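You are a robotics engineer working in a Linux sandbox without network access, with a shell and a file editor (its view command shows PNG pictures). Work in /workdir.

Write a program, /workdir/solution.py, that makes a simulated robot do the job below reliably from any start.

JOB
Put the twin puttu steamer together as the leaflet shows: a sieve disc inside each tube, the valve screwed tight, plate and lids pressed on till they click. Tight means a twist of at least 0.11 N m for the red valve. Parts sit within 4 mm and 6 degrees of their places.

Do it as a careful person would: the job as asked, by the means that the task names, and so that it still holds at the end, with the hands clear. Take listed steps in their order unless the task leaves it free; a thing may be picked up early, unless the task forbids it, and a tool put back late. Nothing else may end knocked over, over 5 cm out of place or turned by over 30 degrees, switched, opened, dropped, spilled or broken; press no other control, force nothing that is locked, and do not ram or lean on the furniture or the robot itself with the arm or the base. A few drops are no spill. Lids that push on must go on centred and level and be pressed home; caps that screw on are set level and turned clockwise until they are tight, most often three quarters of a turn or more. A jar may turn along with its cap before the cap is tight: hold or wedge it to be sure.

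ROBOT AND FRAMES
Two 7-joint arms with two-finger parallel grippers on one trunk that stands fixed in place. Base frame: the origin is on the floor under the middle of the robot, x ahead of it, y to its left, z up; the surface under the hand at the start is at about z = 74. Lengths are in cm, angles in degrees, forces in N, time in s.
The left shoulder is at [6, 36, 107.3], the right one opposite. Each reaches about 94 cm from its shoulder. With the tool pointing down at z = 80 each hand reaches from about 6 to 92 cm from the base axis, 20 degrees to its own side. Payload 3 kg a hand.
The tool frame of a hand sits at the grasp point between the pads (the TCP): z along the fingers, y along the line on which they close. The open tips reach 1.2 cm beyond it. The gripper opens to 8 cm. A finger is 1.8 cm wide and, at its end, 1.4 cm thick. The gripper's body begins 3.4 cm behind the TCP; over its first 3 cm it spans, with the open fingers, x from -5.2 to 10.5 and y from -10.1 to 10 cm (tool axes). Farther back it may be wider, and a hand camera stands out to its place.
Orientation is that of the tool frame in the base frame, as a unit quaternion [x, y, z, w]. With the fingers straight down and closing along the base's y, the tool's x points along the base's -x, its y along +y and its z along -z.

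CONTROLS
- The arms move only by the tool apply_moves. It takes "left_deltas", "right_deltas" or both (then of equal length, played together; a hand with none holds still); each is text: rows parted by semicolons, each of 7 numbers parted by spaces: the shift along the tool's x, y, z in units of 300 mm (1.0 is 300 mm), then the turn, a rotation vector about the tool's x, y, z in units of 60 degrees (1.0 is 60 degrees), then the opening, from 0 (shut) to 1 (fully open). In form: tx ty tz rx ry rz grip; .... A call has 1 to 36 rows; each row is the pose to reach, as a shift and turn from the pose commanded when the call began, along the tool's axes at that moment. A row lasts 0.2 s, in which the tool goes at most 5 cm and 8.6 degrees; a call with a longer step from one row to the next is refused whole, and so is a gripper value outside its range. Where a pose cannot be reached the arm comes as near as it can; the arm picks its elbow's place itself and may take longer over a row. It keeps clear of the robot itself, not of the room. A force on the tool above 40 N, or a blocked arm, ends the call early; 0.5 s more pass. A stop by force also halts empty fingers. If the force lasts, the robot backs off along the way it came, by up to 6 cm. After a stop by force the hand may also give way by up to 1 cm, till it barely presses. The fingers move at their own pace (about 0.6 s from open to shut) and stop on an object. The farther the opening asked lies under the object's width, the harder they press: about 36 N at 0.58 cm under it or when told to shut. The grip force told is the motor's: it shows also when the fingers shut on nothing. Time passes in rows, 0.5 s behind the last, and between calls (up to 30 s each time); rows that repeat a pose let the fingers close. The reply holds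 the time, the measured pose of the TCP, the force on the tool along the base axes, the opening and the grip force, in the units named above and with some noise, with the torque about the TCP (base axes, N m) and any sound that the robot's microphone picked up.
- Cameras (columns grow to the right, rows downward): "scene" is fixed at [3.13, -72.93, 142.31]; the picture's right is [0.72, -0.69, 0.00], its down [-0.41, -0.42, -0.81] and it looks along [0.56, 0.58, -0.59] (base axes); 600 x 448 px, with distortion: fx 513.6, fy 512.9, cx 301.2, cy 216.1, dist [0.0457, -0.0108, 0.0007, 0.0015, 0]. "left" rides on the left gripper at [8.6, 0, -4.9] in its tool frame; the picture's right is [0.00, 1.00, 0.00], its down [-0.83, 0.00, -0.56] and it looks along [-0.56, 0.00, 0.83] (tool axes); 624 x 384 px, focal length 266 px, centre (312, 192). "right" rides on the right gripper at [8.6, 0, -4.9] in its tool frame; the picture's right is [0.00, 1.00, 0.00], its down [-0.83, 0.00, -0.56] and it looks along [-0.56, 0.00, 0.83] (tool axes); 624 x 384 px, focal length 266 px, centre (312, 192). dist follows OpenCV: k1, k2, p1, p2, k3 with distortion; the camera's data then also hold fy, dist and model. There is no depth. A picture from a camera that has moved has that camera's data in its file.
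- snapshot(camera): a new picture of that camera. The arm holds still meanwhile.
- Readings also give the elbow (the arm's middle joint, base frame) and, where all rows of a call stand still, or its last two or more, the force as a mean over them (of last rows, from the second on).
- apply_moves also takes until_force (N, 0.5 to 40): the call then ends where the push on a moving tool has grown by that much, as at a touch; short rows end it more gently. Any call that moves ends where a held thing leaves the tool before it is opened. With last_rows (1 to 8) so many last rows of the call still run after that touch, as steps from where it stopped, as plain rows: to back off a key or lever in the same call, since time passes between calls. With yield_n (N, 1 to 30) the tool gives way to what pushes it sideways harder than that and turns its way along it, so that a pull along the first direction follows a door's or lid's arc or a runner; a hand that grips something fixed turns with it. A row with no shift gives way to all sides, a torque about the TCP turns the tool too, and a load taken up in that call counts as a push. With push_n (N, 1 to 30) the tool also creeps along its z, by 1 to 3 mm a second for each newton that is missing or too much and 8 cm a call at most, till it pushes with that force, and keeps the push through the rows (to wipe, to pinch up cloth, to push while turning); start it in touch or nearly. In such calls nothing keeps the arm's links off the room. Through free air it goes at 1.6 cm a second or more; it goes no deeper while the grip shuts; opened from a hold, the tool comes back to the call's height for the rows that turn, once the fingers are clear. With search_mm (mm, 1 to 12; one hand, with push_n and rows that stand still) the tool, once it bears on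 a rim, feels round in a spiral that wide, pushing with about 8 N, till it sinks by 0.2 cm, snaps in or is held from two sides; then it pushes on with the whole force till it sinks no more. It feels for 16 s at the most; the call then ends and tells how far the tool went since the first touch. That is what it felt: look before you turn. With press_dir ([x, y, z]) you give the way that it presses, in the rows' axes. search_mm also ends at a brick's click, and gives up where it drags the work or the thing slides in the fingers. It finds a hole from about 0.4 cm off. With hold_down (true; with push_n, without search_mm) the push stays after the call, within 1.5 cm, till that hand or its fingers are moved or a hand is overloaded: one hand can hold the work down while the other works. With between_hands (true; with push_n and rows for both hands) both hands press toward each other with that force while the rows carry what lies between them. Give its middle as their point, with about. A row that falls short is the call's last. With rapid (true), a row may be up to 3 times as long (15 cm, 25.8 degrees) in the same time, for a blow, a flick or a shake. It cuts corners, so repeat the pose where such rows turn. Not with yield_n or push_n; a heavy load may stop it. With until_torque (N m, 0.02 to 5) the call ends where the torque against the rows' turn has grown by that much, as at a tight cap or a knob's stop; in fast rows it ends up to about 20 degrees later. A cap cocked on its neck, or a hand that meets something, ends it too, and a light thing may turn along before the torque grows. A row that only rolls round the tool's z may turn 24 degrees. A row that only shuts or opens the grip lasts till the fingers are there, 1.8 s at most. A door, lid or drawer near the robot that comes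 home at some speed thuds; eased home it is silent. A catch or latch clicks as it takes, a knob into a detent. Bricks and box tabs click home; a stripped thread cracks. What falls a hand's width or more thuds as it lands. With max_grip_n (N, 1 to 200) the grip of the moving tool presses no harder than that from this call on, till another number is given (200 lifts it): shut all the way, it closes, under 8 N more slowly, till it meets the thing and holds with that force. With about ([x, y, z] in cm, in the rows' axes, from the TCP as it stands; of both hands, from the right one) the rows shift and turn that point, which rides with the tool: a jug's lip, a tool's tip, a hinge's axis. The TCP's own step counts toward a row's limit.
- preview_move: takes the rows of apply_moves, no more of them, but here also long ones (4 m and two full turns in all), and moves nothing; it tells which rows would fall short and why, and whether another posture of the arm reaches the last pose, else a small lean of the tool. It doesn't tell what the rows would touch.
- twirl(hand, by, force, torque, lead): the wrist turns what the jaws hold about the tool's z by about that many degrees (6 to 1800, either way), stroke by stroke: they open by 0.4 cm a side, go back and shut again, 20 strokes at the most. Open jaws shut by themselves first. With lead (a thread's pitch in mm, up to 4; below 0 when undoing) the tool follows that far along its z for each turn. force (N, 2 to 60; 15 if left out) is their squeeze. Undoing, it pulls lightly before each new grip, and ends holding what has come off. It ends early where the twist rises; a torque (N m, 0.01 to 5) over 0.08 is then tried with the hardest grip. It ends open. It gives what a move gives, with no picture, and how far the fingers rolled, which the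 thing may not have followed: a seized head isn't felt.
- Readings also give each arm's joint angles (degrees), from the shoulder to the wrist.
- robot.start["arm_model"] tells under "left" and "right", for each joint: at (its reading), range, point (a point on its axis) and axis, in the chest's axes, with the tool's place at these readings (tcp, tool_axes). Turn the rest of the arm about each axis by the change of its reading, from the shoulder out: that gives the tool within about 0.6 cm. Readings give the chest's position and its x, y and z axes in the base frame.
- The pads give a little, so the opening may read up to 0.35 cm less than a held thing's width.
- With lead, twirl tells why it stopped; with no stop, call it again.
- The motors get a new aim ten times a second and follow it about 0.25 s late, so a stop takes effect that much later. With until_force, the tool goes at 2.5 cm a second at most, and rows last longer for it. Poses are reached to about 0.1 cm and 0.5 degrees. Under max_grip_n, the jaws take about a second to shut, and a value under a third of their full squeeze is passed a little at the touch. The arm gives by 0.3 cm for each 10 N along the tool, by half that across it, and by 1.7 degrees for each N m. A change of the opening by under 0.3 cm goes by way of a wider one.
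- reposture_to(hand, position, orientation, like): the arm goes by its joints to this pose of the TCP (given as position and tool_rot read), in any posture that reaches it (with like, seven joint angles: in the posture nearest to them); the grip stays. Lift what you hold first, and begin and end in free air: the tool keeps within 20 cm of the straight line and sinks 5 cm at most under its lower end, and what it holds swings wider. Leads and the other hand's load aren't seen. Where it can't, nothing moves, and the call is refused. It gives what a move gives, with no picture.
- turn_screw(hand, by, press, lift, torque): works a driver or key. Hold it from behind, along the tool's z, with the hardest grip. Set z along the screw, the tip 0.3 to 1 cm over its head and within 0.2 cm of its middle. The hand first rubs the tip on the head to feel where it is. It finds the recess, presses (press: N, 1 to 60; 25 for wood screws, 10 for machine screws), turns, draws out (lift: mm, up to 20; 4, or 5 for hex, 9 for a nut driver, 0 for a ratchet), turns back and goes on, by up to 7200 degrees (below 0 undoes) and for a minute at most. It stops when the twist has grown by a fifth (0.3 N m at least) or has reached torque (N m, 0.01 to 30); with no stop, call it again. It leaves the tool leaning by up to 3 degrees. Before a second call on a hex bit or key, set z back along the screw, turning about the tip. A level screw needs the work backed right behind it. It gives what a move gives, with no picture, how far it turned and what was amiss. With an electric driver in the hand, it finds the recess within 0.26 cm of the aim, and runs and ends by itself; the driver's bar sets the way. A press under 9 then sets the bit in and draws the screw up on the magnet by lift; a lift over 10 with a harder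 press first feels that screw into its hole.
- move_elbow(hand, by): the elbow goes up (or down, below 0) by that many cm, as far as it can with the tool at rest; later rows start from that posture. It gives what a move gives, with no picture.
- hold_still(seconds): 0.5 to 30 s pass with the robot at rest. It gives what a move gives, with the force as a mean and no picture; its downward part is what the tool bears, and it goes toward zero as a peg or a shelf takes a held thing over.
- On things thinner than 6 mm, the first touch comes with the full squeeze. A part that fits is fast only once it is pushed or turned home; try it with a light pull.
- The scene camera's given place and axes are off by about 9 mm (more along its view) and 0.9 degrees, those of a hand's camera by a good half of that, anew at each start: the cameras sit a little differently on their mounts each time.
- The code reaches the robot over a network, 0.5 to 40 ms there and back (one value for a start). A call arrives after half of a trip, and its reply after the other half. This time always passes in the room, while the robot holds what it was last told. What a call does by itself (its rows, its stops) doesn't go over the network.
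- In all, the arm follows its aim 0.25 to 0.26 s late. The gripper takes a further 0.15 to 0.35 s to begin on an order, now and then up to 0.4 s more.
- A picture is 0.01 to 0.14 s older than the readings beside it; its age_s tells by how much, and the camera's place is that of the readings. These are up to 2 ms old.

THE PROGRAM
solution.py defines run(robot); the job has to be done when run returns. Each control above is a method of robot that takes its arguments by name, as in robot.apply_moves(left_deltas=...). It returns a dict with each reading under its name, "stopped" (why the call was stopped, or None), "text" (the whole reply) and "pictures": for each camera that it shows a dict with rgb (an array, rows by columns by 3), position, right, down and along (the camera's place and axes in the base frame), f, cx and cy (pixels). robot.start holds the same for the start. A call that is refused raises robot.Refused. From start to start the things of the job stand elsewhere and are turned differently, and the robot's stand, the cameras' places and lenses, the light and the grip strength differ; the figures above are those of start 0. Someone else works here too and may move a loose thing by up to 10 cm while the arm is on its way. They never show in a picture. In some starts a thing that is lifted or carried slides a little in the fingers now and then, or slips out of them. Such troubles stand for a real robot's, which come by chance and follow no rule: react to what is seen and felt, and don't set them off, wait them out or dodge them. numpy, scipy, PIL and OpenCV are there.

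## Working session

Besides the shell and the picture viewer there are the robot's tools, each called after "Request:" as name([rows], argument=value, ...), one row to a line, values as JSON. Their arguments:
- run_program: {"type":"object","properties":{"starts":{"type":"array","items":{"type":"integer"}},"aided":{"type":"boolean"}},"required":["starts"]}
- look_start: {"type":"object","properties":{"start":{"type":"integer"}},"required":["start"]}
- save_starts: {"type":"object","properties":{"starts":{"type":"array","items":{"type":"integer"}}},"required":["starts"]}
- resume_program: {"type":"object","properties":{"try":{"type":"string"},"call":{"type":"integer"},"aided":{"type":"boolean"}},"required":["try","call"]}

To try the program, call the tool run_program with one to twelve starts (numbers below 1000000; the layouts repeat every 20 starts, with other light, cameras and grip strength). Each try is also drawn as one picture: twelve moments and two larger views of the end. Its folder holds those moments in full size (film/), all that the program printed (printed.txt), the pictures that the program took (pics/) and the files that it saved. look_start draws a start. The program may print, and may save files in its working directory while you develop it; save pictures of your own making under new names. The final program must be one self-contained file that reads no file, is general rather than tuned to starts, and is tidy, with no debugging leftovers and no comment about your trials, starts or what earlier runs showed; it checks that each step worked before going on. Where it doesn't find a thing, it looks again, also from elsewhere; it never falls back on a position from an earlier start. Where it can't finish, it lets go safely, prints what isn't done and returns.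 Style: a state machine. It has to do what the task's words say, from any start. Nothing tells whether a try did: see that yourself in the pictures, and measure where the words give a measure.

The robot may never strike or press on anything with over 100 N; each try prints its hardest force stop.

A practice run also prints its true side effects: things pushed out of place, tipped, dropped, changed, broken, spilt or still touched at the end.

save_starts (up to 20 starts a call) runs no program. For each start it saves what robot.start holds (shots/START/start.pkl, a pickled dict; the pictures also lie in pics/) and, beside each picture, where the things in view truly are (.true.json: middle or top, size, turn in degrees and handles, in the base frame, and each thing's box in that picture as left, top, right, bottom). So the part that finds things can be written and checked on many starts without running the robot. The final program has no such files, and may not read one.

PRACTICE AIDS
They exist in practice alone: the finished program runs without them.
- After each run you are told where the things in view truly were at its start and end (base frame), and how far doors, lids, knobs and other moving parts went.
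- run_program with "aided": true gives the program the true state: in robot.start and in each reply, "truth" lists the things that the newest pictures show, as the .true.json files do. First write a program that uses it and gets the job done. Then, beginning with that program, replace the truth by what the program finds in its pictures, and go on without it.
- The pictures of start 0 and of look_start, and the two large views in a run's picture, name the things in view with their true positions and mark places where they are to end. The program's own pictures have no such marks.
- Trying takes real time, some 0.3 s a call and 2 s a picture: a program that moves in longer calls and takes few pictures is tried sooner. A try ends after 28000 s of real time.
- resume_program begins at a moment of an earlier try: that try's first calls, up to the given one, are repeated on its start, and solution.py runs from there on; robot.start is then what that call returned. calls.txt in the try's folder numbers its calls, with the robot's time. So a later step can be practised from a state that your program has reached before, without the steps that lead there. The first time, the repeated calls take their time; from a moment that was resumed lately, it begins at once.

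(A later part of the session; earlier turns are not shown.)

```bash
cd /workdir; cat dev/calls.py; sed -n 135,152p runs/025_start62/out.txt | cut -c1-200; python3 dev/calls.py 025_start62 226 247 j
```

```text
import pickle,sys,numpy as np
np.set_printoptions(suppress=True,linewidth=200,precision=2)
from scipy.spatial.transform import Rotation as R
L=pickle.load(open(f'/workdir/runs/{sys.argv[1]}/log.pkl','rb'))
a,b=int(sys.argv[2]),int(sys.argv[3]); J=len(sys.argv)>4
for i in range(a,min(b+1,len(L)+1)):
    e=L[i-1]; r=e['r']; kw=e['kw']
    arm=kw.get('camera') or kw.get('hand') or ('left' if 'left_deltas' in kw else 'right')
    if e['name']=='snapshot': print(i,e['state'],'snapshot',arm); continue
    n=len(kw.get(arm+'_deltas','').split(';'))
    m=R.from_quat(r[arm+'_tool_rot']).as_matrix()@np.diag([-1,1,-1]); ang=R.from_matrix(m).as_euler('ZYX',degrees=True)
    print(i,e['state'],e['name'][:5],arm,n,{k:v for k,v in kw.items() if not k.endswith('deltas') and k not in('hand','like','position','orientation')},'t%.0f'%r['time'],r[arm+'_position'],np.round(ang),'w',r[arm+'_gripper_width'],'F',r[arm+'_contact_force'],'T',r[arm+'_torque'],r.get('heard') or '',(r.get('stopped') or '')[:200], (r[arm+'_joint angles'],r[arm+'_elbow']) if J else '')
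[227 678s] == valve left 0 cost 1.3 [ 0. -0. -0.] [-54.   0.  -0.]
[229 684s]    locate ['valve'] 1 score 0.63 [0.01 0.   0.  ] turn 0.0 
[231 686s]    locate ['valve'] 1 score 0.58 [-0.02  0.03  0.  ] turn 0.0 
[235 697s]    locate ['valve'] 1 score 0.39 [ 0.01 -0.04  0.  ] turn 0.0 
[238 708s]       true held red valve [-0.23 -0.03  0.05] 1
[238 708s]    hold valve was 0.26
[238 708s]       SLID score 0.37 [-0.04  0.02 -0.09] [-0.6  0.2  0.1]
[238 708s]       SLID score 0.43 [-0.51 -0.02 -0.08] [  0.3 -19.5  -0.3]
[238 708s]    locate ['pot', 'gasket'] 3 score 0.62 [ 0.1  -0.01 -0.  ] turn 0.1 
[238 708s]    locate ['plate'] 1 score 0.62 [-0. -0. -0.] turn 0.0 
[240 710s]       true held red valve [-0.11  0.02  0.  ] 20
[240 710s]    hold valve was 0.46
[240 710s]       SLID score 0.51 [-0.1  -0.03 -0.27] [  0.4 -14.1  -0.2]
[240 710s]       SLID score 0.59 [-0.24  0.01 -0.44] [ -0.3 -29.1   0.1]
[241 712s] seat: the left hand did not reach its goal
[243 719s] recover: the left hand did not reach its goal
[244 721s] recover: the left hand did not reach its goal
[245 722s] recover: the left hand did not reach its goal
226 release apply left 7 {} t678 [46.12, -7.73, 91.48] [-144.    1.    0.] w 7.97 F [0.7, -0.4, 0.2] T [-0.03, 0.04, 0.01]   ([21.7, 21.3, 26.8, 117.3, -14.4, 44.1, -87.2], [21.71, 25.81, 134.14])
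227 release snapshot left
228 approach apply left 27 {} t684 [82.23, 31.47, 84.84] [-0.  0. -0.] w 5.48 F [0.5, 0.5, 0.5] T [0.0, 0.03, -0.02]   ([6.9, 55.2, -5.4, 66.4, 5.2, 58.9, 1.0], [36.35, 33.16, 118.7])
229 approach snapshot left
230 approach apply left 6 {} t686 [82.12, 31.63, 79.38] [-0. -0. -0.] w 5.48 F [0.8, 0.1, -0.4] T [0.0, 0.02, -0.04]   ([6.5, 60.1, -4.9, 66.0, 5.5, 53.9, 0.7], [37.51, 33.28, 115.91])
231 approach snapshot left
232 grasp apply left 2 {} t687 [82.16, 31.7, 78.68] [ 0. -0.  0.] w 5.48 F [-0.6, 0.5, 0.2] T [0.02, 0.02, 0.0]   ([6.7, 61.1, -5.2, 65.3, 5.4, 53.8, 1.3], [37.56, 33.16, 115.51])
233 grasp apply left 8 {'until_force': 4.0} t690 [82.3, 31.63, 75.89] [-0. -0.  0.] w 5.48 F [-0.4, 0.6, -0.7] T [-0.02, 0.0, -0.02]   ([6.4, 64.8, -4.9, 62.7, 5.3, 52.6, 0.9], [37.8, 33.11, 113.17])
234 grasp apply left 6 {} t697 [82.3, 31.63, 75.89] [-0. -0.  0.] w 2.5 F [0.1, -0.6, 0.1] T [0.02, 0.02, 0.03]   ([6.4, 64.8, -4.9, 62.7, 5.3, 52.6, 0.9], [37.8, 33.11, 113.17])
235 grasp snapshot left
236 bring apply left 36 {} t705 [52.32, -7.22, 90.71] [-46.  -0.   0.] w 2.49 F [0.3, -0.3, -0.8] T [0.0, 0.05, -0.02]   ([35.0, 26.1, 8.6, 108.3, -5.3, 45.9, 0.8], [22.34, 22.65, 132.05])
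237 bring apply left 9 {} t708 [46.73, -14.96, 91.64] [-54.  -0.   0.] w 2.49 F [0.2, -0.5, -0.8] T [0.01, 0.02, 0.02]   ([40.6, 28.4, 12.0, 103.2, -7.6, 49.0, 1.8], [21.77, 19.83, 131.41])
238 bring snapshot left
239 seat apply left 6 {} t710 [46.34, -14.8, 88.19] [-55.  20.   1.] w 2.49 F [-1.1, 0.5, 0.0] T [-0.01, -0.02, 0.0]   ([43.7, 42.0, 10.8, 82.8, -8.6, 75.5, 1.9], [24.62, 16.39, 125.52])
240 seat snapshot left
241 seat apply left 7 {} t712 [46.65, -15.01, 88.03] [-54.  40.   0.] w 2.49 F [-0.4, 0.0, 0.1] T [0.03, 0.0, 0.02]   ([49.6, 72.2, 8.3, 29.6, -8.9, 118.7, -0.9], [25.99, 10.58, 109.51])
242 recover apply left 36 {} t718 [65.33, 15.05, 89.24] [-8. 47.  0.] w 2.49 F [0.0, -0.6, 0.1] T [0.0, -0.01, 0.01]   ([16.8, 73.3, 0.2, 27.2, 7.4, 126.3, 10.3], [36.91, 26.6, 108.49])
243 recover apply left 2 {} t719 [65.32, 15.06, 88.81] [-8. 47.  0.] w 2.49 F [0.2, 0.0, -1.0] T [0.0, 0.03, 0.0]   ([15.6, 71.4, 3.9, 31.3, 4.3, 123.9, 10.9], [36.9, 26.48, 109.57])
244 recover apply left 14 {} t721 [65.49, 15.5, 88.79] [-8. 47.  0.] w 2.49 F [-0.4, 0.3, -0.7] T [-0.05, 0.02, 0.02]   ([15.0, 73.1, 4.9, 28.3, 3.6, 125.4, 11.3], [37.31, 26.9, 108.48])
245 recover apply left 14 {} t722 [65.63, 15.85, 88.85] [-7. 47.  0.] w 2.49 F [-0.6, 0.2, 0.9] T [-0.02, -0.02, 0.0]   ([14.6, 75.0, 5.2, 24.7, 3.6, 127.0, 11.9], [37.27, 27.2, 107.49])
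246 recover apply left 14 {} t723 [65.79, 16.27, 88.84] [-7. 47.  0.] w 2.49 F [-0.9, 0.2, -0.3] T [0.0, 0.02, -0.01]   ([13.6, 73.7, 6.7, 27.2, 2.4, 125.9, 12.3], [37.67, 27.48, 108.3])
247 recover apply left 13 {} t724 [65.93, 16.7, 89.0] [-6. 47.  0.] w 2.49 F [-0.4, 0.0, -0.6] T [0.0, -0.01, -0.01]   ([13.1, 73.4, 6.7, 27.6, 2.7, 125.8, 12.6], [37.93, 27.95, 108.59])
```

```bash
cd /workdir; sed -n 186,216p runs/025_start71/out.txt | cut -c1-200; python3 dev/calls.py 025_start71 290 298 j;  python3 dev/calls.py 025_start71 338 347 j
```

```text
[290 704s]    seat tube True off [0.08 0.03 0.19] [0.6, 0.7, 0.2]
[293 707s]    locate ['tube'] 1 score 0.70 [-0.02  0.08  0.03] turn 0.3 
[293 707s]    home tube True [-0.02  0.08  0.03] tilt 0.3
[293 707s]    locate ['tube'] 1 score 0.70 [0.04 0.11 0.  ] turn 0.0 
[293 707s] == tube right 1 cost 0.5 [75.  0. -0.] [ 2.  0. -0.]
[295 717s] approach: the right hand did not reach its goal
[308 738s]    locate ['pot', 'gasket'] 7 score 0.69 [-0.03  0.01  0.  ] turn 0.3 
[308 738s]     lid 0.92 [ 60.1 -43.2  75.5] tilt 0  False
[308 738s]     lid 0.92 [ 77.6 -42.3  75.5] tilt 0  False
[308 738s]     tube 0.55 [27.4 25.2 80.8] tilt 0  False
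[308 738s]     tube 0.44 [ 27.8 -25.1  80.8] tilt 0  False
[309 749s] == tube right 1 cost 0.7 [105.  -0.   0.] [ 2.  0. -0.]
[311 758s] approach: the right hand did not reach its goal
[324 780s]    locate ['pot', 'gasket'] 7 score 0.69 [0.03 0.02 0.  ] turn 0.3 
[324 780s]     lid 0.92 [ 60.1 -43.2  75.5] tilt 0  False
[324 780s]     lid 0.91 [ 77.6 -42.3  75.5] tilt 0  False
[324 780s]     tube 0.55 [27.3 25.1 80.8] tilt 0  False
[324 780s]     tube 0.39 [ 27.9 -25.   80.8] tilt 0  False
[325 790s] == tube right 1 cost 2.0 [75.  0. -0.] [ 2.  0. -0.]
[327 800s] approach: the right hand did not reach its goal
[340 821s]    locate ['pot', 'gasket'] 7 score 0.69 [-0.01 -0.01  0.  ] turn 0.3 
[340 821s]     lid 0.92 [ 60.1 -43.2  75.5] tilt 0  False
[340 821s]     lid 0.91 [ 77.6 -42.3  75.5] tilt 0  False
[340 821s]     tube 0.50 [27.3 25.2 80.7] tilt 0  False
[340 821s]     tube 0.47 [ 27.8 -25.2  80.8] tilt 0  False
[341 832s] == tube right 1 cost 2.2 [105.   0.  -0.] [ 2.  0. -0.]
[343 842s] approach: the right hand did not reach its goal
[344 843s] recover: the right hand did not reach its goal
[345 844s] recover: the right hand did not reach its goal
[346 845s] recover: the right hand did not reach its goal
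[347 846s] recover: the right hand did not reach its goal
290 seat apply left 9 {'until_force': 3.5} t704 [59.8, 7.49, 96.07] [-28.  -0.  -0.] w 5.07 F [0.6, 0.7, 0.2] T [-0.02, 0.03, -0.01]  stopped in row 4 (left hand): the force on the tool changed by as much as was asked; the commanded pose now lies on the row's line, as far along as the tool got ([-13.4, 23.5, 44.5, 112.0, -20.5, 52.3, 12.9], [25.03, 34.78, 133.78])
291 release apply left 3 {} t706 [59.8, 7.49, 96.07] [-28.  -0.  -0.] w 6.95 F [0.2, 0.3, 0.2] T [0.02, 0.0, -0.03]   ([-13.4, 23.5, 44.5, 112.0, -20.5, 52.3, 12.9], [25.03, 34.78, 133.78])
292 release apply left 7 {} t707 [59.69, 7.44, 101.93] [-28.  -0.  -0.] w 6.95 F [-0.5, 0.4, -0.1] T [-0.02, -0.02, 0.02]   ([-15.1, 18.3, 46.8, 109.2, -15.3, 58.7, 9.7], [22.4, 34.46, 135.7])
293 release snapshot left
294 approach apply left 17 {} t712 [41.86, 45.84, 106.23] [ 0. -0. -0.] w 6.95 F [-0.4, -0.1, -0.1] T [0.02, 0.01, -0.02]   ([-36.2, -32.8, 19.6, 150.1, 12.0, 61.5, -25.3], [-1.06, 27.59, 138.22])
295 approach apply right 25 {} t717 [27.75, 23.51, 106.0] [73.  0.  0.] w 7.98 F [-0.4, 0.2, 0.3] T [-0.05, 0.04, -0.01]   ([47.8, 16.8, 24.8, 99.6, -7.5, 65.4, 1.6], [14.32, -21.53, 135.31])
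296 recover apply right 21 {} t722 [42.01, -46.03, 106.13] [ 0. -0.  0.] w 7.98 F [-0.5, -0.6, 0.3] T [-0.02, 0.0, -0.02]   ([5.1, -32.2, -19.5, 149.9, -11.5, 61.2, -6.2], [-4.05, -39.56, 138.21])
297 survey apply left 11 {} t725 [49.89, 40.13, 112.3] [ 0. 20.  0.] w 8.0 F [0.0, -0.3, 0.7] T [-0.01, 0.01, 0.0]   ([-35.8, -9.1, 29.4, 117.3, 1.8, 90.4, -7.5], [9.99, 34.18, 139.68])
298 survey snapshot left
338 survey snapshot right
339 survey apply right 11 {} t821 [59.67, -17.98, 112.3] [ 0. 20.  0.] w 7.98 F [0.0, -1.0, -0.9] T [-0.02, -0.02, 0.0]   ([-0.9, 15.1, 20.1, 89.6, 1.3, 95.1, 19.0], [21.64, -33.19, 136.04])
340 survey snapshot right
341 examine apply right 16 {} t832 [42.0, -45.97, 105.88] [-0. -0. -0.] w 7.98 F [0.5, -0.9, -0.4] T [0.02, 0.0, 0.01]   ([-16.8, -30.2, 1.3, 150.4, 0.7, 59.8, -15.9], [-2.41, -33.33, 138.69])
342 approach apply left 16 {} t837 [41.89, 46.09, 105.89] [-0.  0. -0.] w 8.0 F [0.6, -0.1, -0.2] T [0.0, -0.02, 0.02]   ([-27.0, -30.9, 10.7, 150.4, 6.3, 60.2, -21.1], [-1.79, 30.13, 138.49])
343 approach apply right 25 {} t842 [27.42, 25.13, 105.34] [105.  -0.  -0.] w 7.98 F [-0.3, -0.5, 0.2] T [-0.01, -0.03, -0.01]   ([34.7, 23.0, 41.9, 96.7, -16.7, 66.4, -24.0], [17.66, -21.18, 133.82])
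344 recover apply right 21 {} t843 [27.46, 25.1, 105.33] [105.  -0.  -0.] w 7.98 F [-0.5, -0.3, -0.8] T [-0.02, 0.0, 0.0]   ([34.7, 23.0, 41.9, 96.7, -16.6, 66.3, -23.9], [17.66, -21.18, 133.82])
345 recover apply right 21 {} t844 [27.46, 25.1, 105.33] [105.  -0.  -0.] w 7.98 F [0.3, -0.7, -0.6] T [-0.02, 0.01, 0.0]   ([34.7, 23.0, 41.9, 96.7, -16.6, 66.3, -23.9], [17.66, -21.18, 133.82])
346 recover apply right 21 {} t845 [27.46, 25.1, 105.33] [105.  -0.  -0.] w 7.98 F [1.0, 0.6, -0.4] T [0.01, -0.02, 0.02]   ([34.7, 23.0, 41.9, 96.7, -16.6, 66.3, -23.9], [17.66, -21.18, 133.82])
347 recover apply right 21 {} t846 [27.46, 25.1, 105.33] [105.  -0.  -0.] w 7.98 F [-0.1, 0.0, 0.1] T [-0.01, 0.01, -0.02]   ([34.7, 23.0, 41.9, 96.7, -16.6, 66.3, -23.9], [17.66, -21.18, 133.82])
```

```bash
cd /workdir; sed -n 20,58p runs/025_start71/out.txt | cut -c1-200; python3 - <<'E'
import pickle,numpy as np
L=pickle.load(open('runs/025_start71/log.pkl','rb'))
for i in (298,300,302):
    e=L[i-1]; print(i,e['name'],e['state'])
    for t in e['r'].get('truth') or []:
        if 'tube' in t['name']: print('  ',t['name'],t['centre'],t.get('tilt'),t.get('turn'))
E
python3 dev/rep.py 025_start71:298 025_start71:308 025_start62:238 025_start62:240
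```

```text
[41 114s] heard thud
[41 114s] stopped stopped in row 16 (right hand): the held thing left the tool; the commanded pose is now the measured one
[41 114s] set_down: the tube slipped out of the fingers
[54 135s]    locate ['pot'] 1 score 0.75 [ 0.01  0.   -0.  ] turn 0.0 
[54 135s]     lid 0.92 [ 60.1 -43.2  75.5] tilt 0  False
[54 135s]     lid 0.91 [ 77.6 -42.3  75.5] tilt 0  False
[54 135s]     gasket 0.83 [ 75.1 -23.9  74.7] tilt 0  False
[54 135s]     sieve 0.77 [81.2  3.3 75.8] tilt 0  False
[54 135s]     sieve 0.77 [82.9 21.6 75.8] tilt 0  False
[54 135s]     plate 0.76 [67.8 45.2 75.8] tilt 0  False
[54 135s]     valve 0.75 [72.2 23.4 75.3] tilt 0  False
[54 135s]     tube 0.74 [63.9 -8.  80.8] tilt 0  False
[54 135s]     tube 0.51 [27.3 25.1 80.8] tilt 0  False
[54 135s]     sieve 0.49 [ 77.1 -42.2  75.8] tilt 0  True
[54 135s]     gasket 0.45 [ 75.5 -23.6  74.7] tilt 0  True
[54 135s]     tube 0.41 [ 27.9 -25.2  80.8] tilt 0  False
[59 168s]     tube 0.64 [63.9 -7.9 80.8] tilt 0  False
[72 192s]    locate ['pot'] 1 score 0.75 [-0.02 -0.01 -0.  ] turn 0.0 
[72 192s]     lid 0.92 [ 60.1 -43.2  75.5] tilt 0  False
[72 192s]     lid 0.91 [ 77.6 -42.3  75.5] tilt 0  False
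[72 192s]     gasket 0.82 [ 75.1 -23.9  74.7] tilt 0  False
[72 192s]     sieve 0.78 [81.2  3.3 75.8] tilt 0  False
[72 192s]     sieve 0.77 [82.9 21.6 75.8] tilt 0  False
[72 192s]     plate 0.77 [67.8 45.1 75.8] tilt 0  False
[72 192s]     valve 0.75 [72.2 23.4 75.3] tilt 0  False
[72 192s]     tube 0.73 [63.8 -8.  80.8] tilt 0  False
[72 192s]     gasket 0.52 [ 74.8 -23.5  74.7] tilt 0  True
[72 192s]     sieve 0.49 [ 77.2 -42.2  75.8] tilt 0  True
[72 192s]     tube 0.48 [27.3 25.1 80.8] tilt 0  False
[72 192s]     gasket 0.42 [ 75.5 -23.5  74.7] tilt 0  True
[72 192s]     tube 0.40 [ 27.8 -25.2  80.8] tilt 0  False
[77 224s]     lid 0.90 [ 60.1 -43.2  75.5] tilt 0  False
[81 234s]     lid 0.92 [ 77.6 -42.4  75.5] tilt 0  False
[86 249s]     sieve 0.79 [82.9 21.6 75.8] tilt 0  False
[90 260s]     valve 0.74 [72.2 23.5 75.3] tilt 0  False
[95 276s]     tube 0.64 [63.9 -7.9 80.8] tilt 0  False
[96 283s] == gasket right 0 cost 0.2 [-0. -0.  0.] [50.  0.  0.]
[98 289s]    locate ['gasket'] 1 score 0.78 [ 0.06 -0.01 -0.  ] turn 0.0 
[100 291s]    locate ['gasket'] 1 score 0.78 [-0.    0.01  0.  ] turn 0.0 
298 snapshot survey
   puttu tube [59.7, 7.6, 90.9] 0 None
   tube lid [60.1, -43.2, 75.5] 0 None
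   tube lid [77.6, -42.3, 75.5] 0 None
300 snapshot survey
   puttu tube [59.7, 7.6, 90.9] 0 None
   tube lid [60.1, -43.2, 75.5] 0 None
   tube lid [77.6, -42.3, 75.5] 0 None
302 snapshot survey
   puttu tube [59.7, 7.6, 90.9] 0 None
   puttu tube [39.4, -30.2, 76.8] 90 None
   tube lid [60.1, -43.2, 75.5] 0 None
   tube lid [77.6, -42.3, 75.5] 0 None
```

View /workdir/view/m.png

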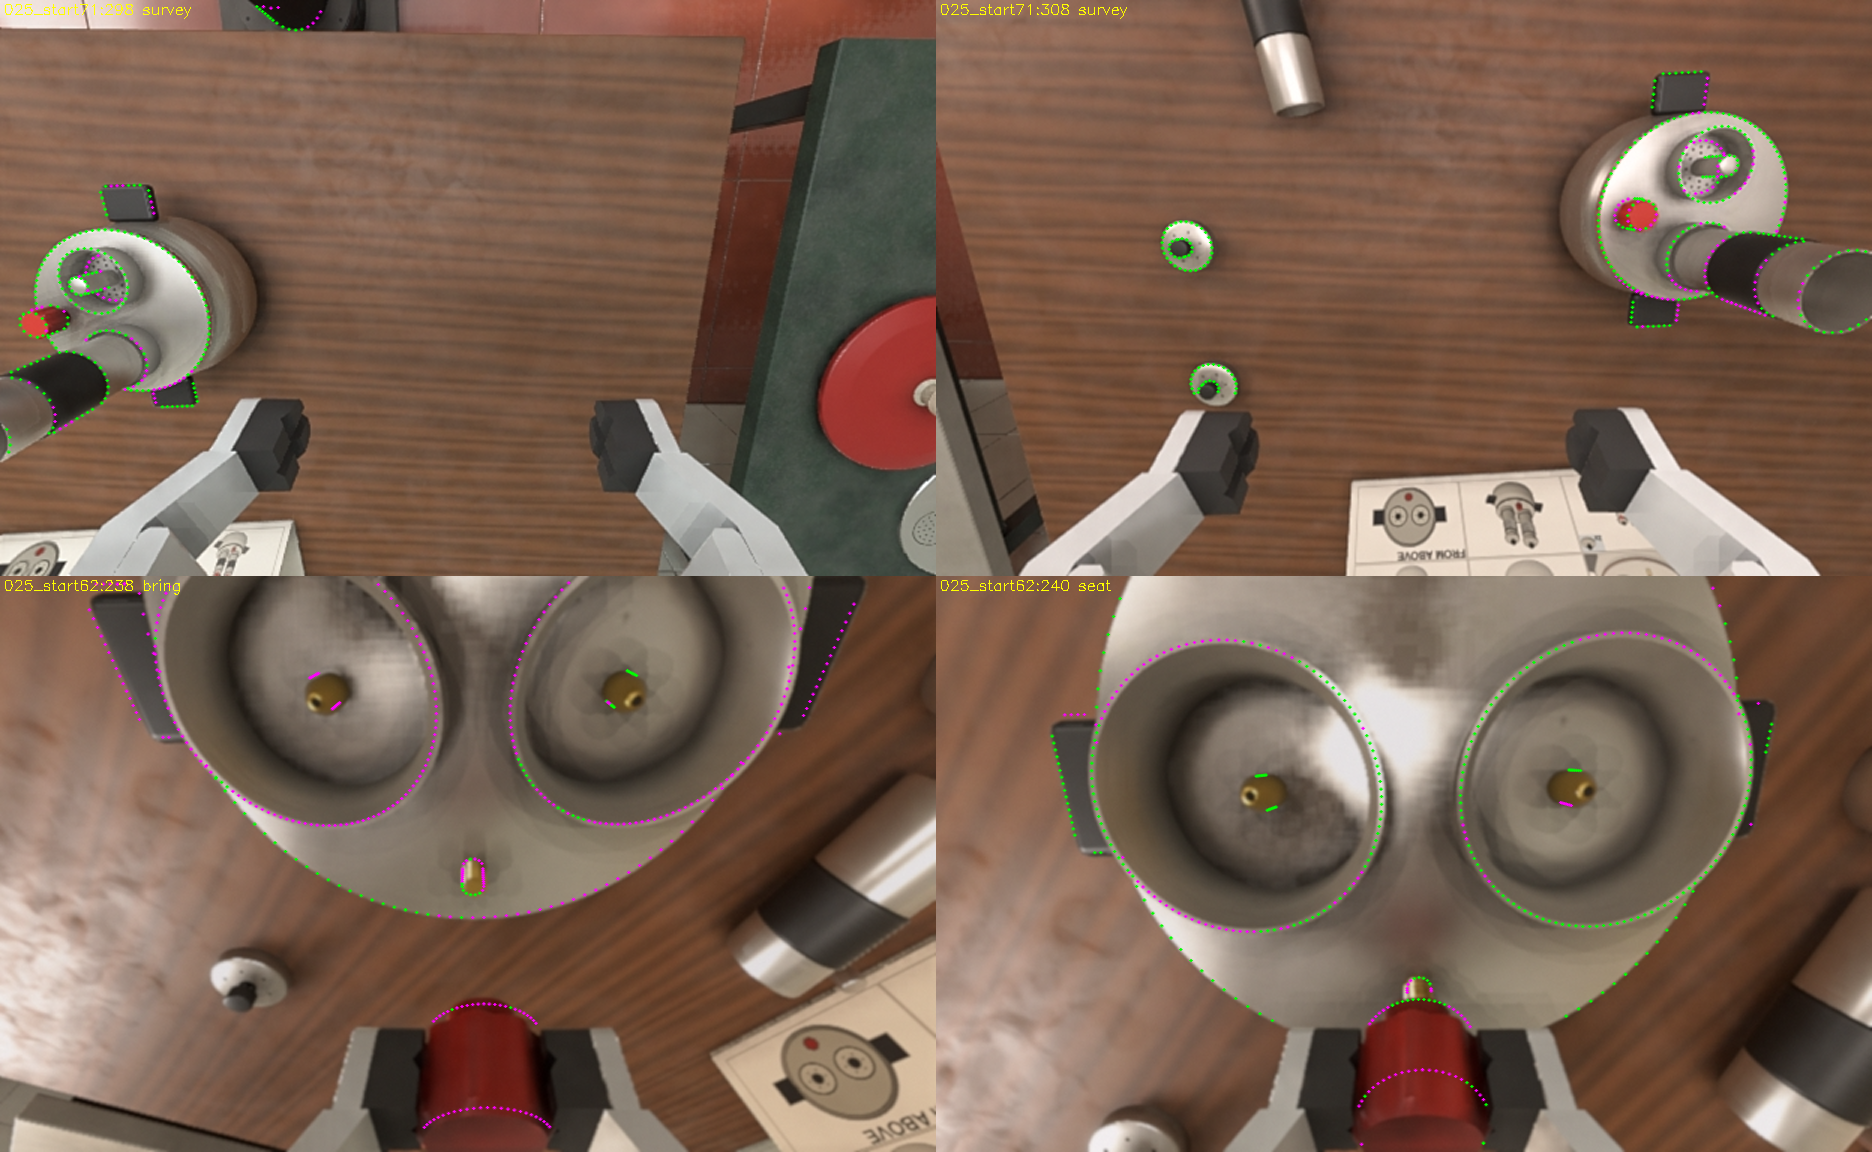

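```bash
cd /workdir; grep -h -B0 "SLID score" runs/0{18,19,25}_*/out.txt | wc -l; for f in runs/0{16,17,18,19,25}_*/out.txt; do grep -H -B3 "SLID score" $f | grep -E "true held|SLID score|hold " | sed 's/runs\///; s/\/out.txt//' | cut -c1-140; done | head -120
```

```text
177
018_start46-[43 103s]       true held orange gasket [ 0.04 -0.01  0.07] 1
018_start46-[43 103s]    hold gasket was 0.69
018_start46:[43 103s]       SLID score 0.82 [ 0.03 -0.    0.05] [ 0.5  0.2 -0. ]
018_start46-[61 132s]       true held socket plate [ 0.02  0.04 -0.02] 0
018_start46-[61 132s]    hold plate was 0.37
018_start46:[61 132s]       SLID score 0.51 [-0.05  0.01  0.01] [ 0.   0.5 -0. ]
018_start46:[61 132s]       SLID score 0.51 [-0.06  0.01  0.01] [0.  0.4 0. ]
018_start47-[43 105s]       true held orange gasket [-0.14 -0.06  0.16] 2
018_start47-[43 105s]    hold gasket was 0.57
018_start47:[43 105s]       SLID score 0.85 [-0.06  0.01  0.16] [-1.5  0.1  0. ]
018_start48-[43 105s]       true held orange gasket [-0.02 -0.03  0.52] 5
018_start48-[43 105s]    hold gasket was 0.36
018_start48:[43 105s]       SLID score 0.79 [ 0.13 -0.12  0.5 ] [4.1 0.6 0. ]
018_start48:[43 105s]       SLID score 0.79 [ 0.14 -0.13  0.49] [ 4.1  0.7 -0. ]
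018_start49-[42 101s]       true held orange gasket [-0.04  0.04  0.01] 1
018_start49-[42 101s]    hold gasket was 0.58
018_start49:[42 101s]       SLID score 0.79 [ 0.06 -0.04  0.04] [0.4 0.3 0. ]
018_start49-[62 137s]       true held socket plate [0.11 0.   0.01] 1
018_start49-[62 137s]    hold plate was 0.45
018_start49:[62 137s]       SLID score 0.63 [ 0.04 -0.08  0.  ] [0.1 0.3 0. ]
018_start49:[62 137s]       SLID score 0.63 [ 0.04 -0.08 -0.  ] [0.1 0.3 0. ]
018_start49-[234 480s]       true held puttu tube [-0.12 -0.03  0.22] 2
018_start49-[234 480s]    hold tube was 0.56
018_start49:[234 480s]       SLID score 0.68 [-0.28 -0.06  0.23] [ 0.1 -1.4 -0. ]
018_start49-[255 520s]       true held puttu tube [-0.05 -0.01  0.16] 1
018_start49-[255 520s]    hold tube was 0.55
018_start49:[255 520s]       SLID score 0.70 [-0.16 -0.19  0.09] [ 1.  -1.1 -0. ]
018_start49-[297 603s]       true held tube lid [ 0.08 -0.04 -0.03] 0
018_start49-[297 603s]    hold lid was 0.44
018_start49:[297 603s]       SLID score 0.58 [ 0.21 -0.02 -0.11] [0.1 2.  0. ]
018_start49:[297 603s]       SLID score 0.59 [ 0.11 -0.05 -0.07] [ 0.4  0.6 -0.1]
018_start49:[297 603s]       SLID score 0.60 [-0.16 -0.12  0.02] [ 1.6 -3.5 -0.6]
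018_start49:[297 603s]       SLID score 0.60 [-0.14 -0.11  0.01] [ 1.2 -3.2 -0.5]
018_start50-[63 136s]       true held orange gasket [ 0.04 -0.05  0.12] 1
018_start50-[63 136s]    hold gasket was 0.57
018_start50:[63 136s]       SLID score 0.80 [-0.03 -0.    0.14] [ 0.5 -0.1  0. ]
018_start51-[45 105s]       true held orange gasket [ 0.01  0.13 -0.  ] 1
018_start51-[45 105s]    hold gasket was 0.68
018_start51:[45 105s]       SLID score 0.82 [0.01 0.06 0.04] [-0.5 -0.2 -0. ]
018_start51-[67 142s]       true held socket plate [0.14 0.06 0.09] 0
018_start51-[67 142s]    hold plate was 0.57
018_start51:[67 142s]       SLID score 0.72 [0.05 0.05 0.07] [ 0.   0.7 -0. ]
018_start51-[245 478s]       true held puttu tube [0.03 0.02 2.09] 1
018_start51-[245 478s]    hold tube was 0.26
018_start51:[245 478s]       SLID score 0.58 [-0.08  0.17  1.83] [-0.8 -1.1  0.1]
018_start51-[247 481s]       true held puttu tube [-0.02 -0.03  0.27] 1
018_start51-[247 481s]    hold tube was 0.54
018_start51:[247 481s]       SLID score 0.71 [0.08 0.03 0.24] [-0.1  1.2  0. ]
018_start51-[337 659s]       true held tube lid [ 0.08 -0.09 -0.11] 1
018_start51-[337 659s]    hold lid was 0.41
018_start51:[337 659s]       SLID score 0.56 [ 0.19 -0.02 -0.16] [-0.3  1.2 -0. ]
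018_start52-[43 103s]       true held orange gasket [ 0.04 -0.02  0.09] 1
018_start52-[43 103s]    hold gasket was 0.46
018_start52:[43 103s]       SLID score 0.83 [ 0.   -0.05  0.15] [ 1.  -0.4  0. ]
018_start52-[63 137s]       true held socket plate [-0.09  0.07 -0.02] 0
018_start52-[63 137s]    hold plate was 0.37
018_start52:[63 137s]       SLID score 0.51 [-0.01 -0.01 -0.01] [0.1 0.4 0. ]
018_start52-[65 139s]       true held socket plate [-0.03  0.04  0.05] 0
018_start52-[65 139s]    hold plate was 0.42
018_start52:[65 139s]       SLID score 0.56 [ 0.04 -0.01  0.06] [0.  0.3 0. ]
018_start52:[65 139s]       SLID score 0.56 [ 0.05 -0.01  0.07] [0.  0.3 0. ]
018_start54-[41 104s]       true held orange gasket [ 0.03 -0.06  0.1 ] 2
018_start54-[41 104s]    hold gasket was 0.59
018_start54:[41 104s]       SLID score 0.80 [ 0.03 -0.07  0.08] [1.4 0.3 0. ]
018_start55-[42 101s]       true held orange gasket [-0.01  0.03  0.09] 1
018_start55-[42 101s]    hold gasket was 0.52
018_start55:[42 101s]       SLID score 0.79 [ 0.01 -0.04  0.11] [ 0.8 -0.   0. ]
018_start56-[43 102s]       true held orange gasket [-0.07  0.07  0.29] 2
018_start56-[43 102s]    hold gasket was 0.55
018_start56:[43 102s]       SLID score 0.84 [ 0.07 -0.05  0.19] [2.3 0.4 0. ]
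018_start56-[45 104s]       true held orange gasket [-0.12  0.14  0.08] 1
018_start56-[45 104s]    hold gasket was 0.70
018_start56:[45 104s]       SLID score 0.82 [-0.04  0.02 -0.03] [-0.  0.  0.]
019_start50-[43 113s]       true held orange gasket [-0.11  0.02  0.12] 1
019_start50-[43 113s]    hold gasket was 0.60
019_start50:[43 113s]       SLID score 0.80 [-0.09 -0.04  0.16] [ 1.1 -0.1  0. ]
019_start50-[83 185s]       true held red valve [ 0.06 -0.05  0.07] 0
019_start50-[83 185s]    hold valve was 0.61
019_start50:[83 185s]       SLID score 0.66 [0.1  0.03 0.02] [-0.3  1.2  0. ]
019_start50-[155 333s]       true held sieve disc [ 0.05 -0.11 -0.01] 0
019_start50-[155 333s]    hold sieve was 0.36
019_start50:[155 333s]       SLID score 0.43 [-0.07 -0.09  0.03] [ 0.7 -1.   0. ]
019_start50-[174 368s]       true held sieve disc [-0.09  0.03 -0.05] 0
019_start50-[174 368s]    hold sieve was 0.55
019_start50:[174 368s]       SLID score 0.59 [-0.15  0.    0.09] [ 0.1 -0.5 -0. ]
019_start50-[193 401s]       true held puttu tube [ 0.03 -0.07 -0.04] 0
019_start50-[193 401s]    hold tube was 0.63
019_start50:[193 401s]       SLID score 0.68 [ 0.1  -0.02  0.04] [-0.1  0.5  0. ]
019_start50-[212 439s]       true held puttu tube [ 0.04 -0.06  0.01] 0
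019_start50-[212 439s]    hold tube was 0.56
019_start50:[212 439s]       SLID score 0.69 [-0.11  0.06  0.07] [-0.4 -0.1  0. ]
019_start56-[43 113s]       true held orange gasket [0.04 0.06 0.15] 2
019_start56-[43 113s]    hold gasket was 0.37
019_start56:[43 113s]       SLID score 0.84 [ 0.1  -0.06  0.18] [ 1.7 -0.   0. ]
019_start56-[83 205s]       true held socket plate [0.08 0.04 0.05] 1
019_start56-[83 205s]    hold plate was 0.49
019_start56:[83 205s]       SLID score 0.61 [0.04 0.03 0.09] [0.1 0.6 0. ]
019_start56-[103 244s]       true held red valve [ 0.14 -0.03  0.13] 0
019_start56-[103 244s]    hold valve was 0.12
019_start56:[103 244s]       SLID score 0.55 [0.1  0.   0.13] [-0.1  0.1 -0. ]
019_start56-[105 246s]       true held red valve [ 0.04 -0.05  0.08] 0
019_start56-[105 246s]    hold valve was 0.54
019_start56:[105 246s]       SLID score 0.60 [-0.02  0.02  0.04] [ 0.  -0.1  0. ]
019_start57-[43 114s]       true held orange gasket [ 0.03 -0.04  0.08] 1
019_start57-[43 114s]    hold gasket was 0.70
019_start57:[43 114s]       SLID score 0.83 [ 0.06 -0.02  0.03] [ 0.8 -0.1 -0. ]
019_start57-[64 150s]       true held socket plate [-0.03  0.13  0.03] 1
019_start57-[64 150s]    hold plate was 0.50
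019_start57:[64 150s]       SLID score 0.75 [-0.01  0.1   0.06] [ 0.1  0.4 -0. ]
019_start57-[147 271s]       true held red valve [-0.01 -0.01 -0.05] 1
019_start57-[147 271s]    hold valve was 0.45
019_start57:[147 271s]       SLID score 0.49 [ 0.14 -0.02 -0.06] [0.2 1.8 0.1]
019_start57-[279 540s]       true held sieve disc [-0.08  0.04  0.01] 0
019_start57-[279 540s]    hold sieve was 0.45
019_start57:[279 540s]       SLID score 0.50 [-0.13  0.01  0.09] [-0.1  0.1 -0. ]
019_start57-[341 659s]       true held tube lid [-0.04 -0.02 -0.02] 0
019_start57-[341 659s]    hold lid was 0.46
019_start57:[341 659s]       SLID score 0.52 [ 0.03 -0.06 -0.05] [ 0.5 -0.6 -0. ]
019_start58-[43 113s]       true held orange gasket [ 0.03 -0.01  0.21] 2
019_start58-[43 113s]    hold gasket was 0.50
```

```bash
cd /workdir; python3 - <<'E'
import re,glob,collections,numpy as np
D=collections.defaultdict(list)
for f in sorted(glob.glob('runs/0[12]*/out.txt')):
    for l in open(f):
        m=re.search(r'\[(\d+) \S+\s+true held (.*?) \[(.*?)\] (\d+)',l)
        if m:
            v=[float(x) for x in m.group(3).split()]; D[m.group(2)].append((f[5:16],int(m.group(1)),v,int(m.group(4))))
for k,L in D.items():
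    a=np.array([x[2] for x in L]); print(k,len(L),'std',a.std(0).round(2))
    big=[x for x in L if np.linalg.norm(x[2])>0.35 or x[3]>4]
    for x in big[:25]: print('    ',x)
E
```

```text
orange gasket 60 std [0.07 0.06 0.15]
     ('017_start40', 43, [-0.03, -0.1, 0.5], 5)
     ('017_start40', 45, [-0.29, -0.01, 0.47], 5)
     ('018_start48', 43, [-0.02, -0.03, 0.52], 5)
     ('025_start67', 158, [0.16, -0.17, 0.67], 5)
socket plate 46 std [0.09 0.06 0.1 ]
     ('017_start45', 60, [0.38, 0.09, 0.59], 10)
red valve 79 std [0.11 0.06 0.05]
     ('025_start62', 240, [-0.11, 0.02, 0.0], 20)
     ('025_start64', 191, [0.4, 0.03, -0.2], 120)
     ('025_start64', 209, [0.34, 0.3, -0.15], 26)
     ('025_start67', 196, [-0.14, 0.09, -0.03], 90)
     ('025_start67', 215, [-0.15, -0.03, 0.09], 21)
sieve disc 83 std [0.09 0.07 0.1 ]
     ('019_start58', 200, [-0.36, 0.0, 0.38], 8)
     ('025_start64', 416, [0.21, -0.05, -0.31], 4)
     ('025_start64', 431, [0.45, -0.46, 0.55], 103)
     ('025_start67', 315, [-0.07, -0.01, 0.03], 45)
     ('025_start75', 353, [0.05, -0.04, 0.11], 45)
puttu tube 67 std [0.09 0.05 0.26]
     ('018_start51', 245, [0.03, 0.02, 2.09], 1)
     ('025_start75', 330, [-0.29, -0.05, 0.06], 90)
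     ('025_start75', 407, [0.09, -0.1, 0.03], 89)
tube lid 54 std [0.07 0.05 0.05]
     ('025_start75', 524, [0.23, -0.0, -0.09], 130)
     ('025_start75', 584, [-0.08, 0.03, 0.09], 57)
```

```bash
cd /workdir; sed -n 106,122p runs/025_start64/out.txt | cut -c1-170; echo ...; sed -n 222,242p runs/025_start64/out.txt | cut -c1-170; sed -n 258,266p runs/025_start64/out.txt | cut -c1-170; python3 dev/calls.py 025_start64 421 448; python3 dev/rep.py 025_start64:426 025_start64:431 025_start64:441 025_start64:443 025_start64:447 025_start64:503
```

```text
[181 503s] == valve left None cost 5.2 [-135.  -25.   -0.] [-30.  35.  -0.]
[183 511s]    locate ['valve'] 1 score 0.68 [-0.04  0.04 -0.  ] turn 0.0 
[185 513s]    locate ['valve'] 1 score 0.68 [-0.08 -0.05  0.  ] turn 0.0 
[189 519s]    locate ['valve'] 1 score 0.49 [-0.15 -0.3  -0.  ] turn 0.0 
[191 525s]       true held red valve [ 0.4   0.03 -0.2 ] 120
[191 525s]    hold valve was 0.58
[199 542s]     valve 0.67 [53.  19.9 75.3] tilt 90  False
[199 542s] == valve left None cost 9.5 [-30. -25.   0.] [-0. 45. -0.]
[201 549s]    locate ['valve'] 1 score 0.61 [-0.01 -0.03 -0.  ] turn 1.4 
[203 551s]    locate ['valve'] 1 score 0.66 [ 0.08 -0.07 -0.  ] turn 2.6 
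[207 556s]    locate ['valve'] 1 score 0.51 [-0.09 -0.68 -0.  ] turn 16.4 
[209 562s]       true held red valve [ 0.34  0.3  -0.15] 26
[209 562s]    hold valve was 0.48
[209 562s]       SLID score 0.54 [ 0.59  0.04 -0.12] [-0.3  2.4 -0. ]
[209 562s]       SLID score 0.58 [ 0.59  0.04 -0.52] [-0.2 -6.7  0. ]
[217 577s]     valve 0.66 [44.2 28.7 75.3] tilt 0  False
[217 577s] == valve left 0 cost 0.1 [-15.   0.   0.] [-31.   0.  -0.]
...
[421 1133s]    locate ['sieve'] 1 score 0.64 [-0.13  0.02  0.01] turn 0.1 
[421 1133s]    home sieve True [-0.13  0.02  0.01] tilt 0.1
[421 1133s]    locate ['sieve'] 1 score 0.64 [-0.12  0.02  0.  ] turn 0.0 
[421 1133s] == sieve left None cost 1.9 [74. 25. -0.] [30. 25. -0.]
[423 1147s]    locate ['sieve'] 1 score 0.55 [-0.    0.02 -0.  ] turn 1.1 
[425 1149s]    locate ['sieve'] 1 score 0.59 [-0.01 -0.03 -0.  ] turn 0.2 
[429 1155s]    locate ['sieve'] 1 score 0.27 [-0.03  0.04  0.  ] turn 1.8 
[429 1155s]    locate ['sieve'] 1 score 0.59 [-0.25  0.65  0.  ] turn 0.8 SLID
[431 1158s]       true held sieve disc [ 0.45 -0.46  0.55] 103
[431 1158s]    hold sieve was 0.48
[431 1158s]       SLID score 0.55 [ 0.31 -0.01 -0.1 ] [-0.8 -9.2  0.1]
[431 1158s]       SLID score 0.60 [ 0.55 -0.01 -0.17] [ -0.9 -14.4   0.1]
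[439 1173s]     sieve 0.55 [71.8 35.  75.5] tilt 113  False
[439 1173s] == sieve left None cost 2.3 [ 33. -15.  -0.] [-0. 53. -0.]
[441 1181s]    locate ['sieve'] 1 score 0.63 [-0.06 -0.04 -0.  ] turn 0.3 
[443 1183s]    locate ['sieve'] 1 score 0.50 [ 0.08  0.01 -0.  ] turn 0.0 
[447 1188s]    locate ['sieve'] 1 score 0.22 [0.01 0.17 0.  ] turn 0.6 
[447 1188s] grasp: the sieve is no longer where it was
[461 1211s]    locate ['pot', 'gasket'] 5 score 0.66 [-0.07 -0.03 -0.  ] turn 0.1 
[461 1211s]     lid 0.89 [ 52.9 -39.   75.5] tilt 0  False
[461 1211s]     lid 0.81 [ 56.7 -31.   75.5] tilt 0  False
[486 1319s]     tube 0.64 [ 58.3 -23.5  80.7] tilt 0  False
[490 1330s]     tube 0.65 [ 42.2 -12.3  76.8] tilt 90  False
[495 1345s]     sieve 0.58 [71.7 35.2 75.5] tilt 113  False
[495 1345s] == sieve left None cost 3.9 [ 33. -15.  -0.] [-0. 53. -0.]
[497 1352s]    locate ['sieve'] 1 score 0.62 [-0.09 -0.04 -0.  ] turn 0.3 
[499 1354s]    locate ['sieve'] 1 score 0.54 [ 0.11  0.06 -0.  ] turn 0.1 
[503 1359s]    locate ['sieve'] 1 score 0.22 [0.13 0.04 0.  ] turn 2.6 
[503 1359s] grasp: the sieve is no longer where it was
[517 1382s]    locate ['pot', 'gasket'] 5 score 0.66 [0. 0. 0.] turn 0.2 
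421 release snapshot left
422 approach apply left 19 {} t1147 [76.68, 25.87, 84.73] [74. 25.  0.] w 5.0 F [0.3, 0.2, 0.1] T [-0.01, -0.03, -0.01]   
423 approach snapshot left
424 approach apply left 6 {} t1149 [76.5, 26.06, 79.13] [74. 25. -0.] w 5.0 F [-0.3, -0.3, 0.1] T [0.02, 0.0, 0.01]   
425 approach snapshot left
426 grasp apply left 2 {} t1150 [76.55, 25.86, 78.42] [73. 25. -0.] w 5.0 F [-0.2, -0.1, 0.7] T [0.0, -0.02, -0.01]   
427 grasp apply left 8 {'until_force': 4.0} t1152 [76.51, 25.98, 75.69] [73. 25. -0.] w 5.0 F [0.2, 0.2, -0.7] T [-0.01, -0.03, -0.02]   
428 grasp apply left 6 {} t1155 [76.51, 25.97, 75.69] [73. 25. -0.] w 1.54 F [0.9, 0.5, 0.1] T [0.01, -0.01, -0.03]   
429 grasp snapshot left
430 set_down apply left 15 {} t1158 [71.1, 35.04, 77.72] [31. 25. -0.] w 1.5 F [0.3, -0.7, -0.2] T [0.02, 0.0, 0.01]   
431 set_down snapshot left
432 set_down apply left 5 {} t1160 [71.5, 35.05, 77.13] [31. 39. -1.] w 1.5 F [0.6, -0.2, -0.7] T [0.01, 0.01, 0.0]   
433 set_down apply left 20 {'until_force': 2.5} t1162 [71.41, 35.22, 76.87] [31. 39. -1.] w 1.5 F [0.1, -0.4, 0.6] T [0.0, -0.03, 0.01]  stopped in row 6 (left hand): the force on the tool changed by as much as was asked; the commanded pose now lies on the row's line, as far along as the tool got 
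434 set_down apply left 3 {} t1164 [71.4, 35.21, 76.87] [31. 39. -1.] w 5.0 F [-0.2, -0.1, 0.1] T [0.03, 0.01, -0.02]   
435 set_down apply left 8 {} t1166 [71.43, 35.25, 85.88] [31. 39. -1.] w 5.0 F [0.4, 0.8, 0.4] T [-0.03, -0.02, 0.02]   
436 examine apply left 11 {} t1169 [70.98, 35.12, 89.21] [40. 10. -0.] w 8.0 F [0.4, 0.1, 0.5] T [-0.02, -0.03, 0.0]   
437 examine snapshot left
438 examine apply left 17 {} t1173 [70.99, 37.07, 89.17] [-50.  10.   0.] w 8.0 F [-0.1, 0.6, 0.0] T [0.0, 0.0, -0.02]   
439 examine snapshot left
440 approach apply left 18 {} t1181 [71.16, 34.6, 84.63] [ 33. -15.  -0.] w 5.01 F [0.8, -0.3, -0.4] T [0.0, 0.02, 0.0]   
441 approach snapshot left
442 approach apply left 6 {} t1183 [71.18, 34.68, 79.06] [ 33. -15.   0.] w 5.01 F [0.2, 0.2, -0.3] T [0.01, 0.0, -0.01]   
443 approach snapshot left
444 grasp apply left 2 {} t1184 [71.23, 34.6, 78.44] [ 33. -15.   0.] w 5.01 F [-0.1, 0.0, -0.3] T [0.02, 0.01, -0.01]   
445 grasp apply left 9 {'until_force': 4.0} t1186 [71.13, 34.7, 75.56] [ 33. -15.   0.] w 5.01 F [-0.3, -0.1, 0.0] T [0.01, 0.01, 0.02]   
446 grasp apply left 6 {} t1188 [71.11, 34.71, 75.54] [ 33. -15.  -0.] w 1.48 F [0.9, -0.3, -0.5] T [0.01, 0.03, 0.01]   
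447 grasp snapshot left
448 recover apply left 3 {} t1190 [71.11, 34.71, 75.54] [ 33. -15.  -0.] w 2.7 F [-0.2, 0.8, 0.9] T [-0.01, -0.02, 0.01]   Traceback (most recent call last):
  File "/workdir/dev/rep.py", line 25, in <module>
    run,i=a.split(':'); R[run]=R.get(run) or replay(run); v=[v for v in R[run] if v.index==int(i)][0]
                                                            ~~~~~~~~~~~~~~~~~~~~~~~~~~~~~~~~~~~~~~^^^
IndexError: list index out of range
```

View /workdir/view/m.png

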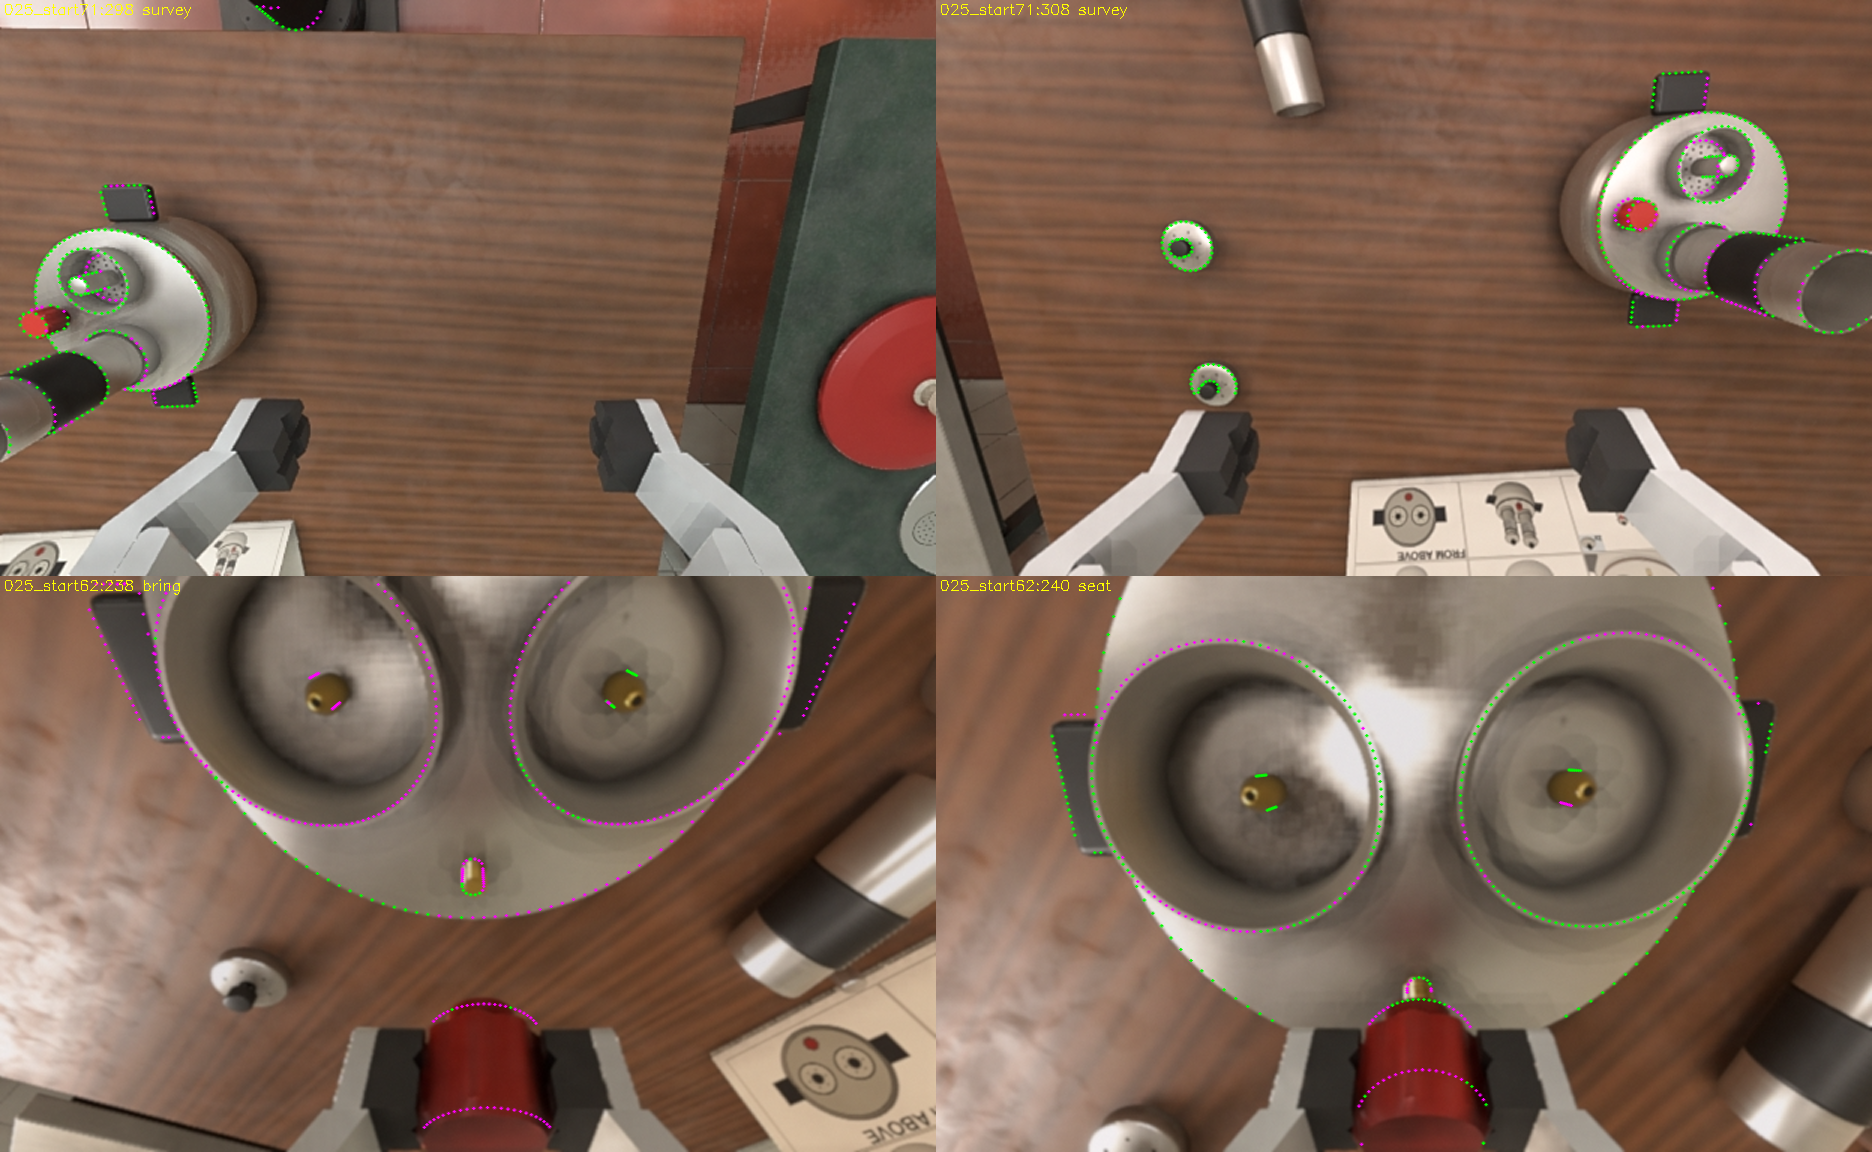

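```bash
cd /workdir; python3 dev/rep.py 025_start64:425 025_start64:429 025_start64:431 025_start64:441 025_start64:443 025_start64:447 025_start64:189 025_start64:207 025_start64:209
```

```text
(no output)
```

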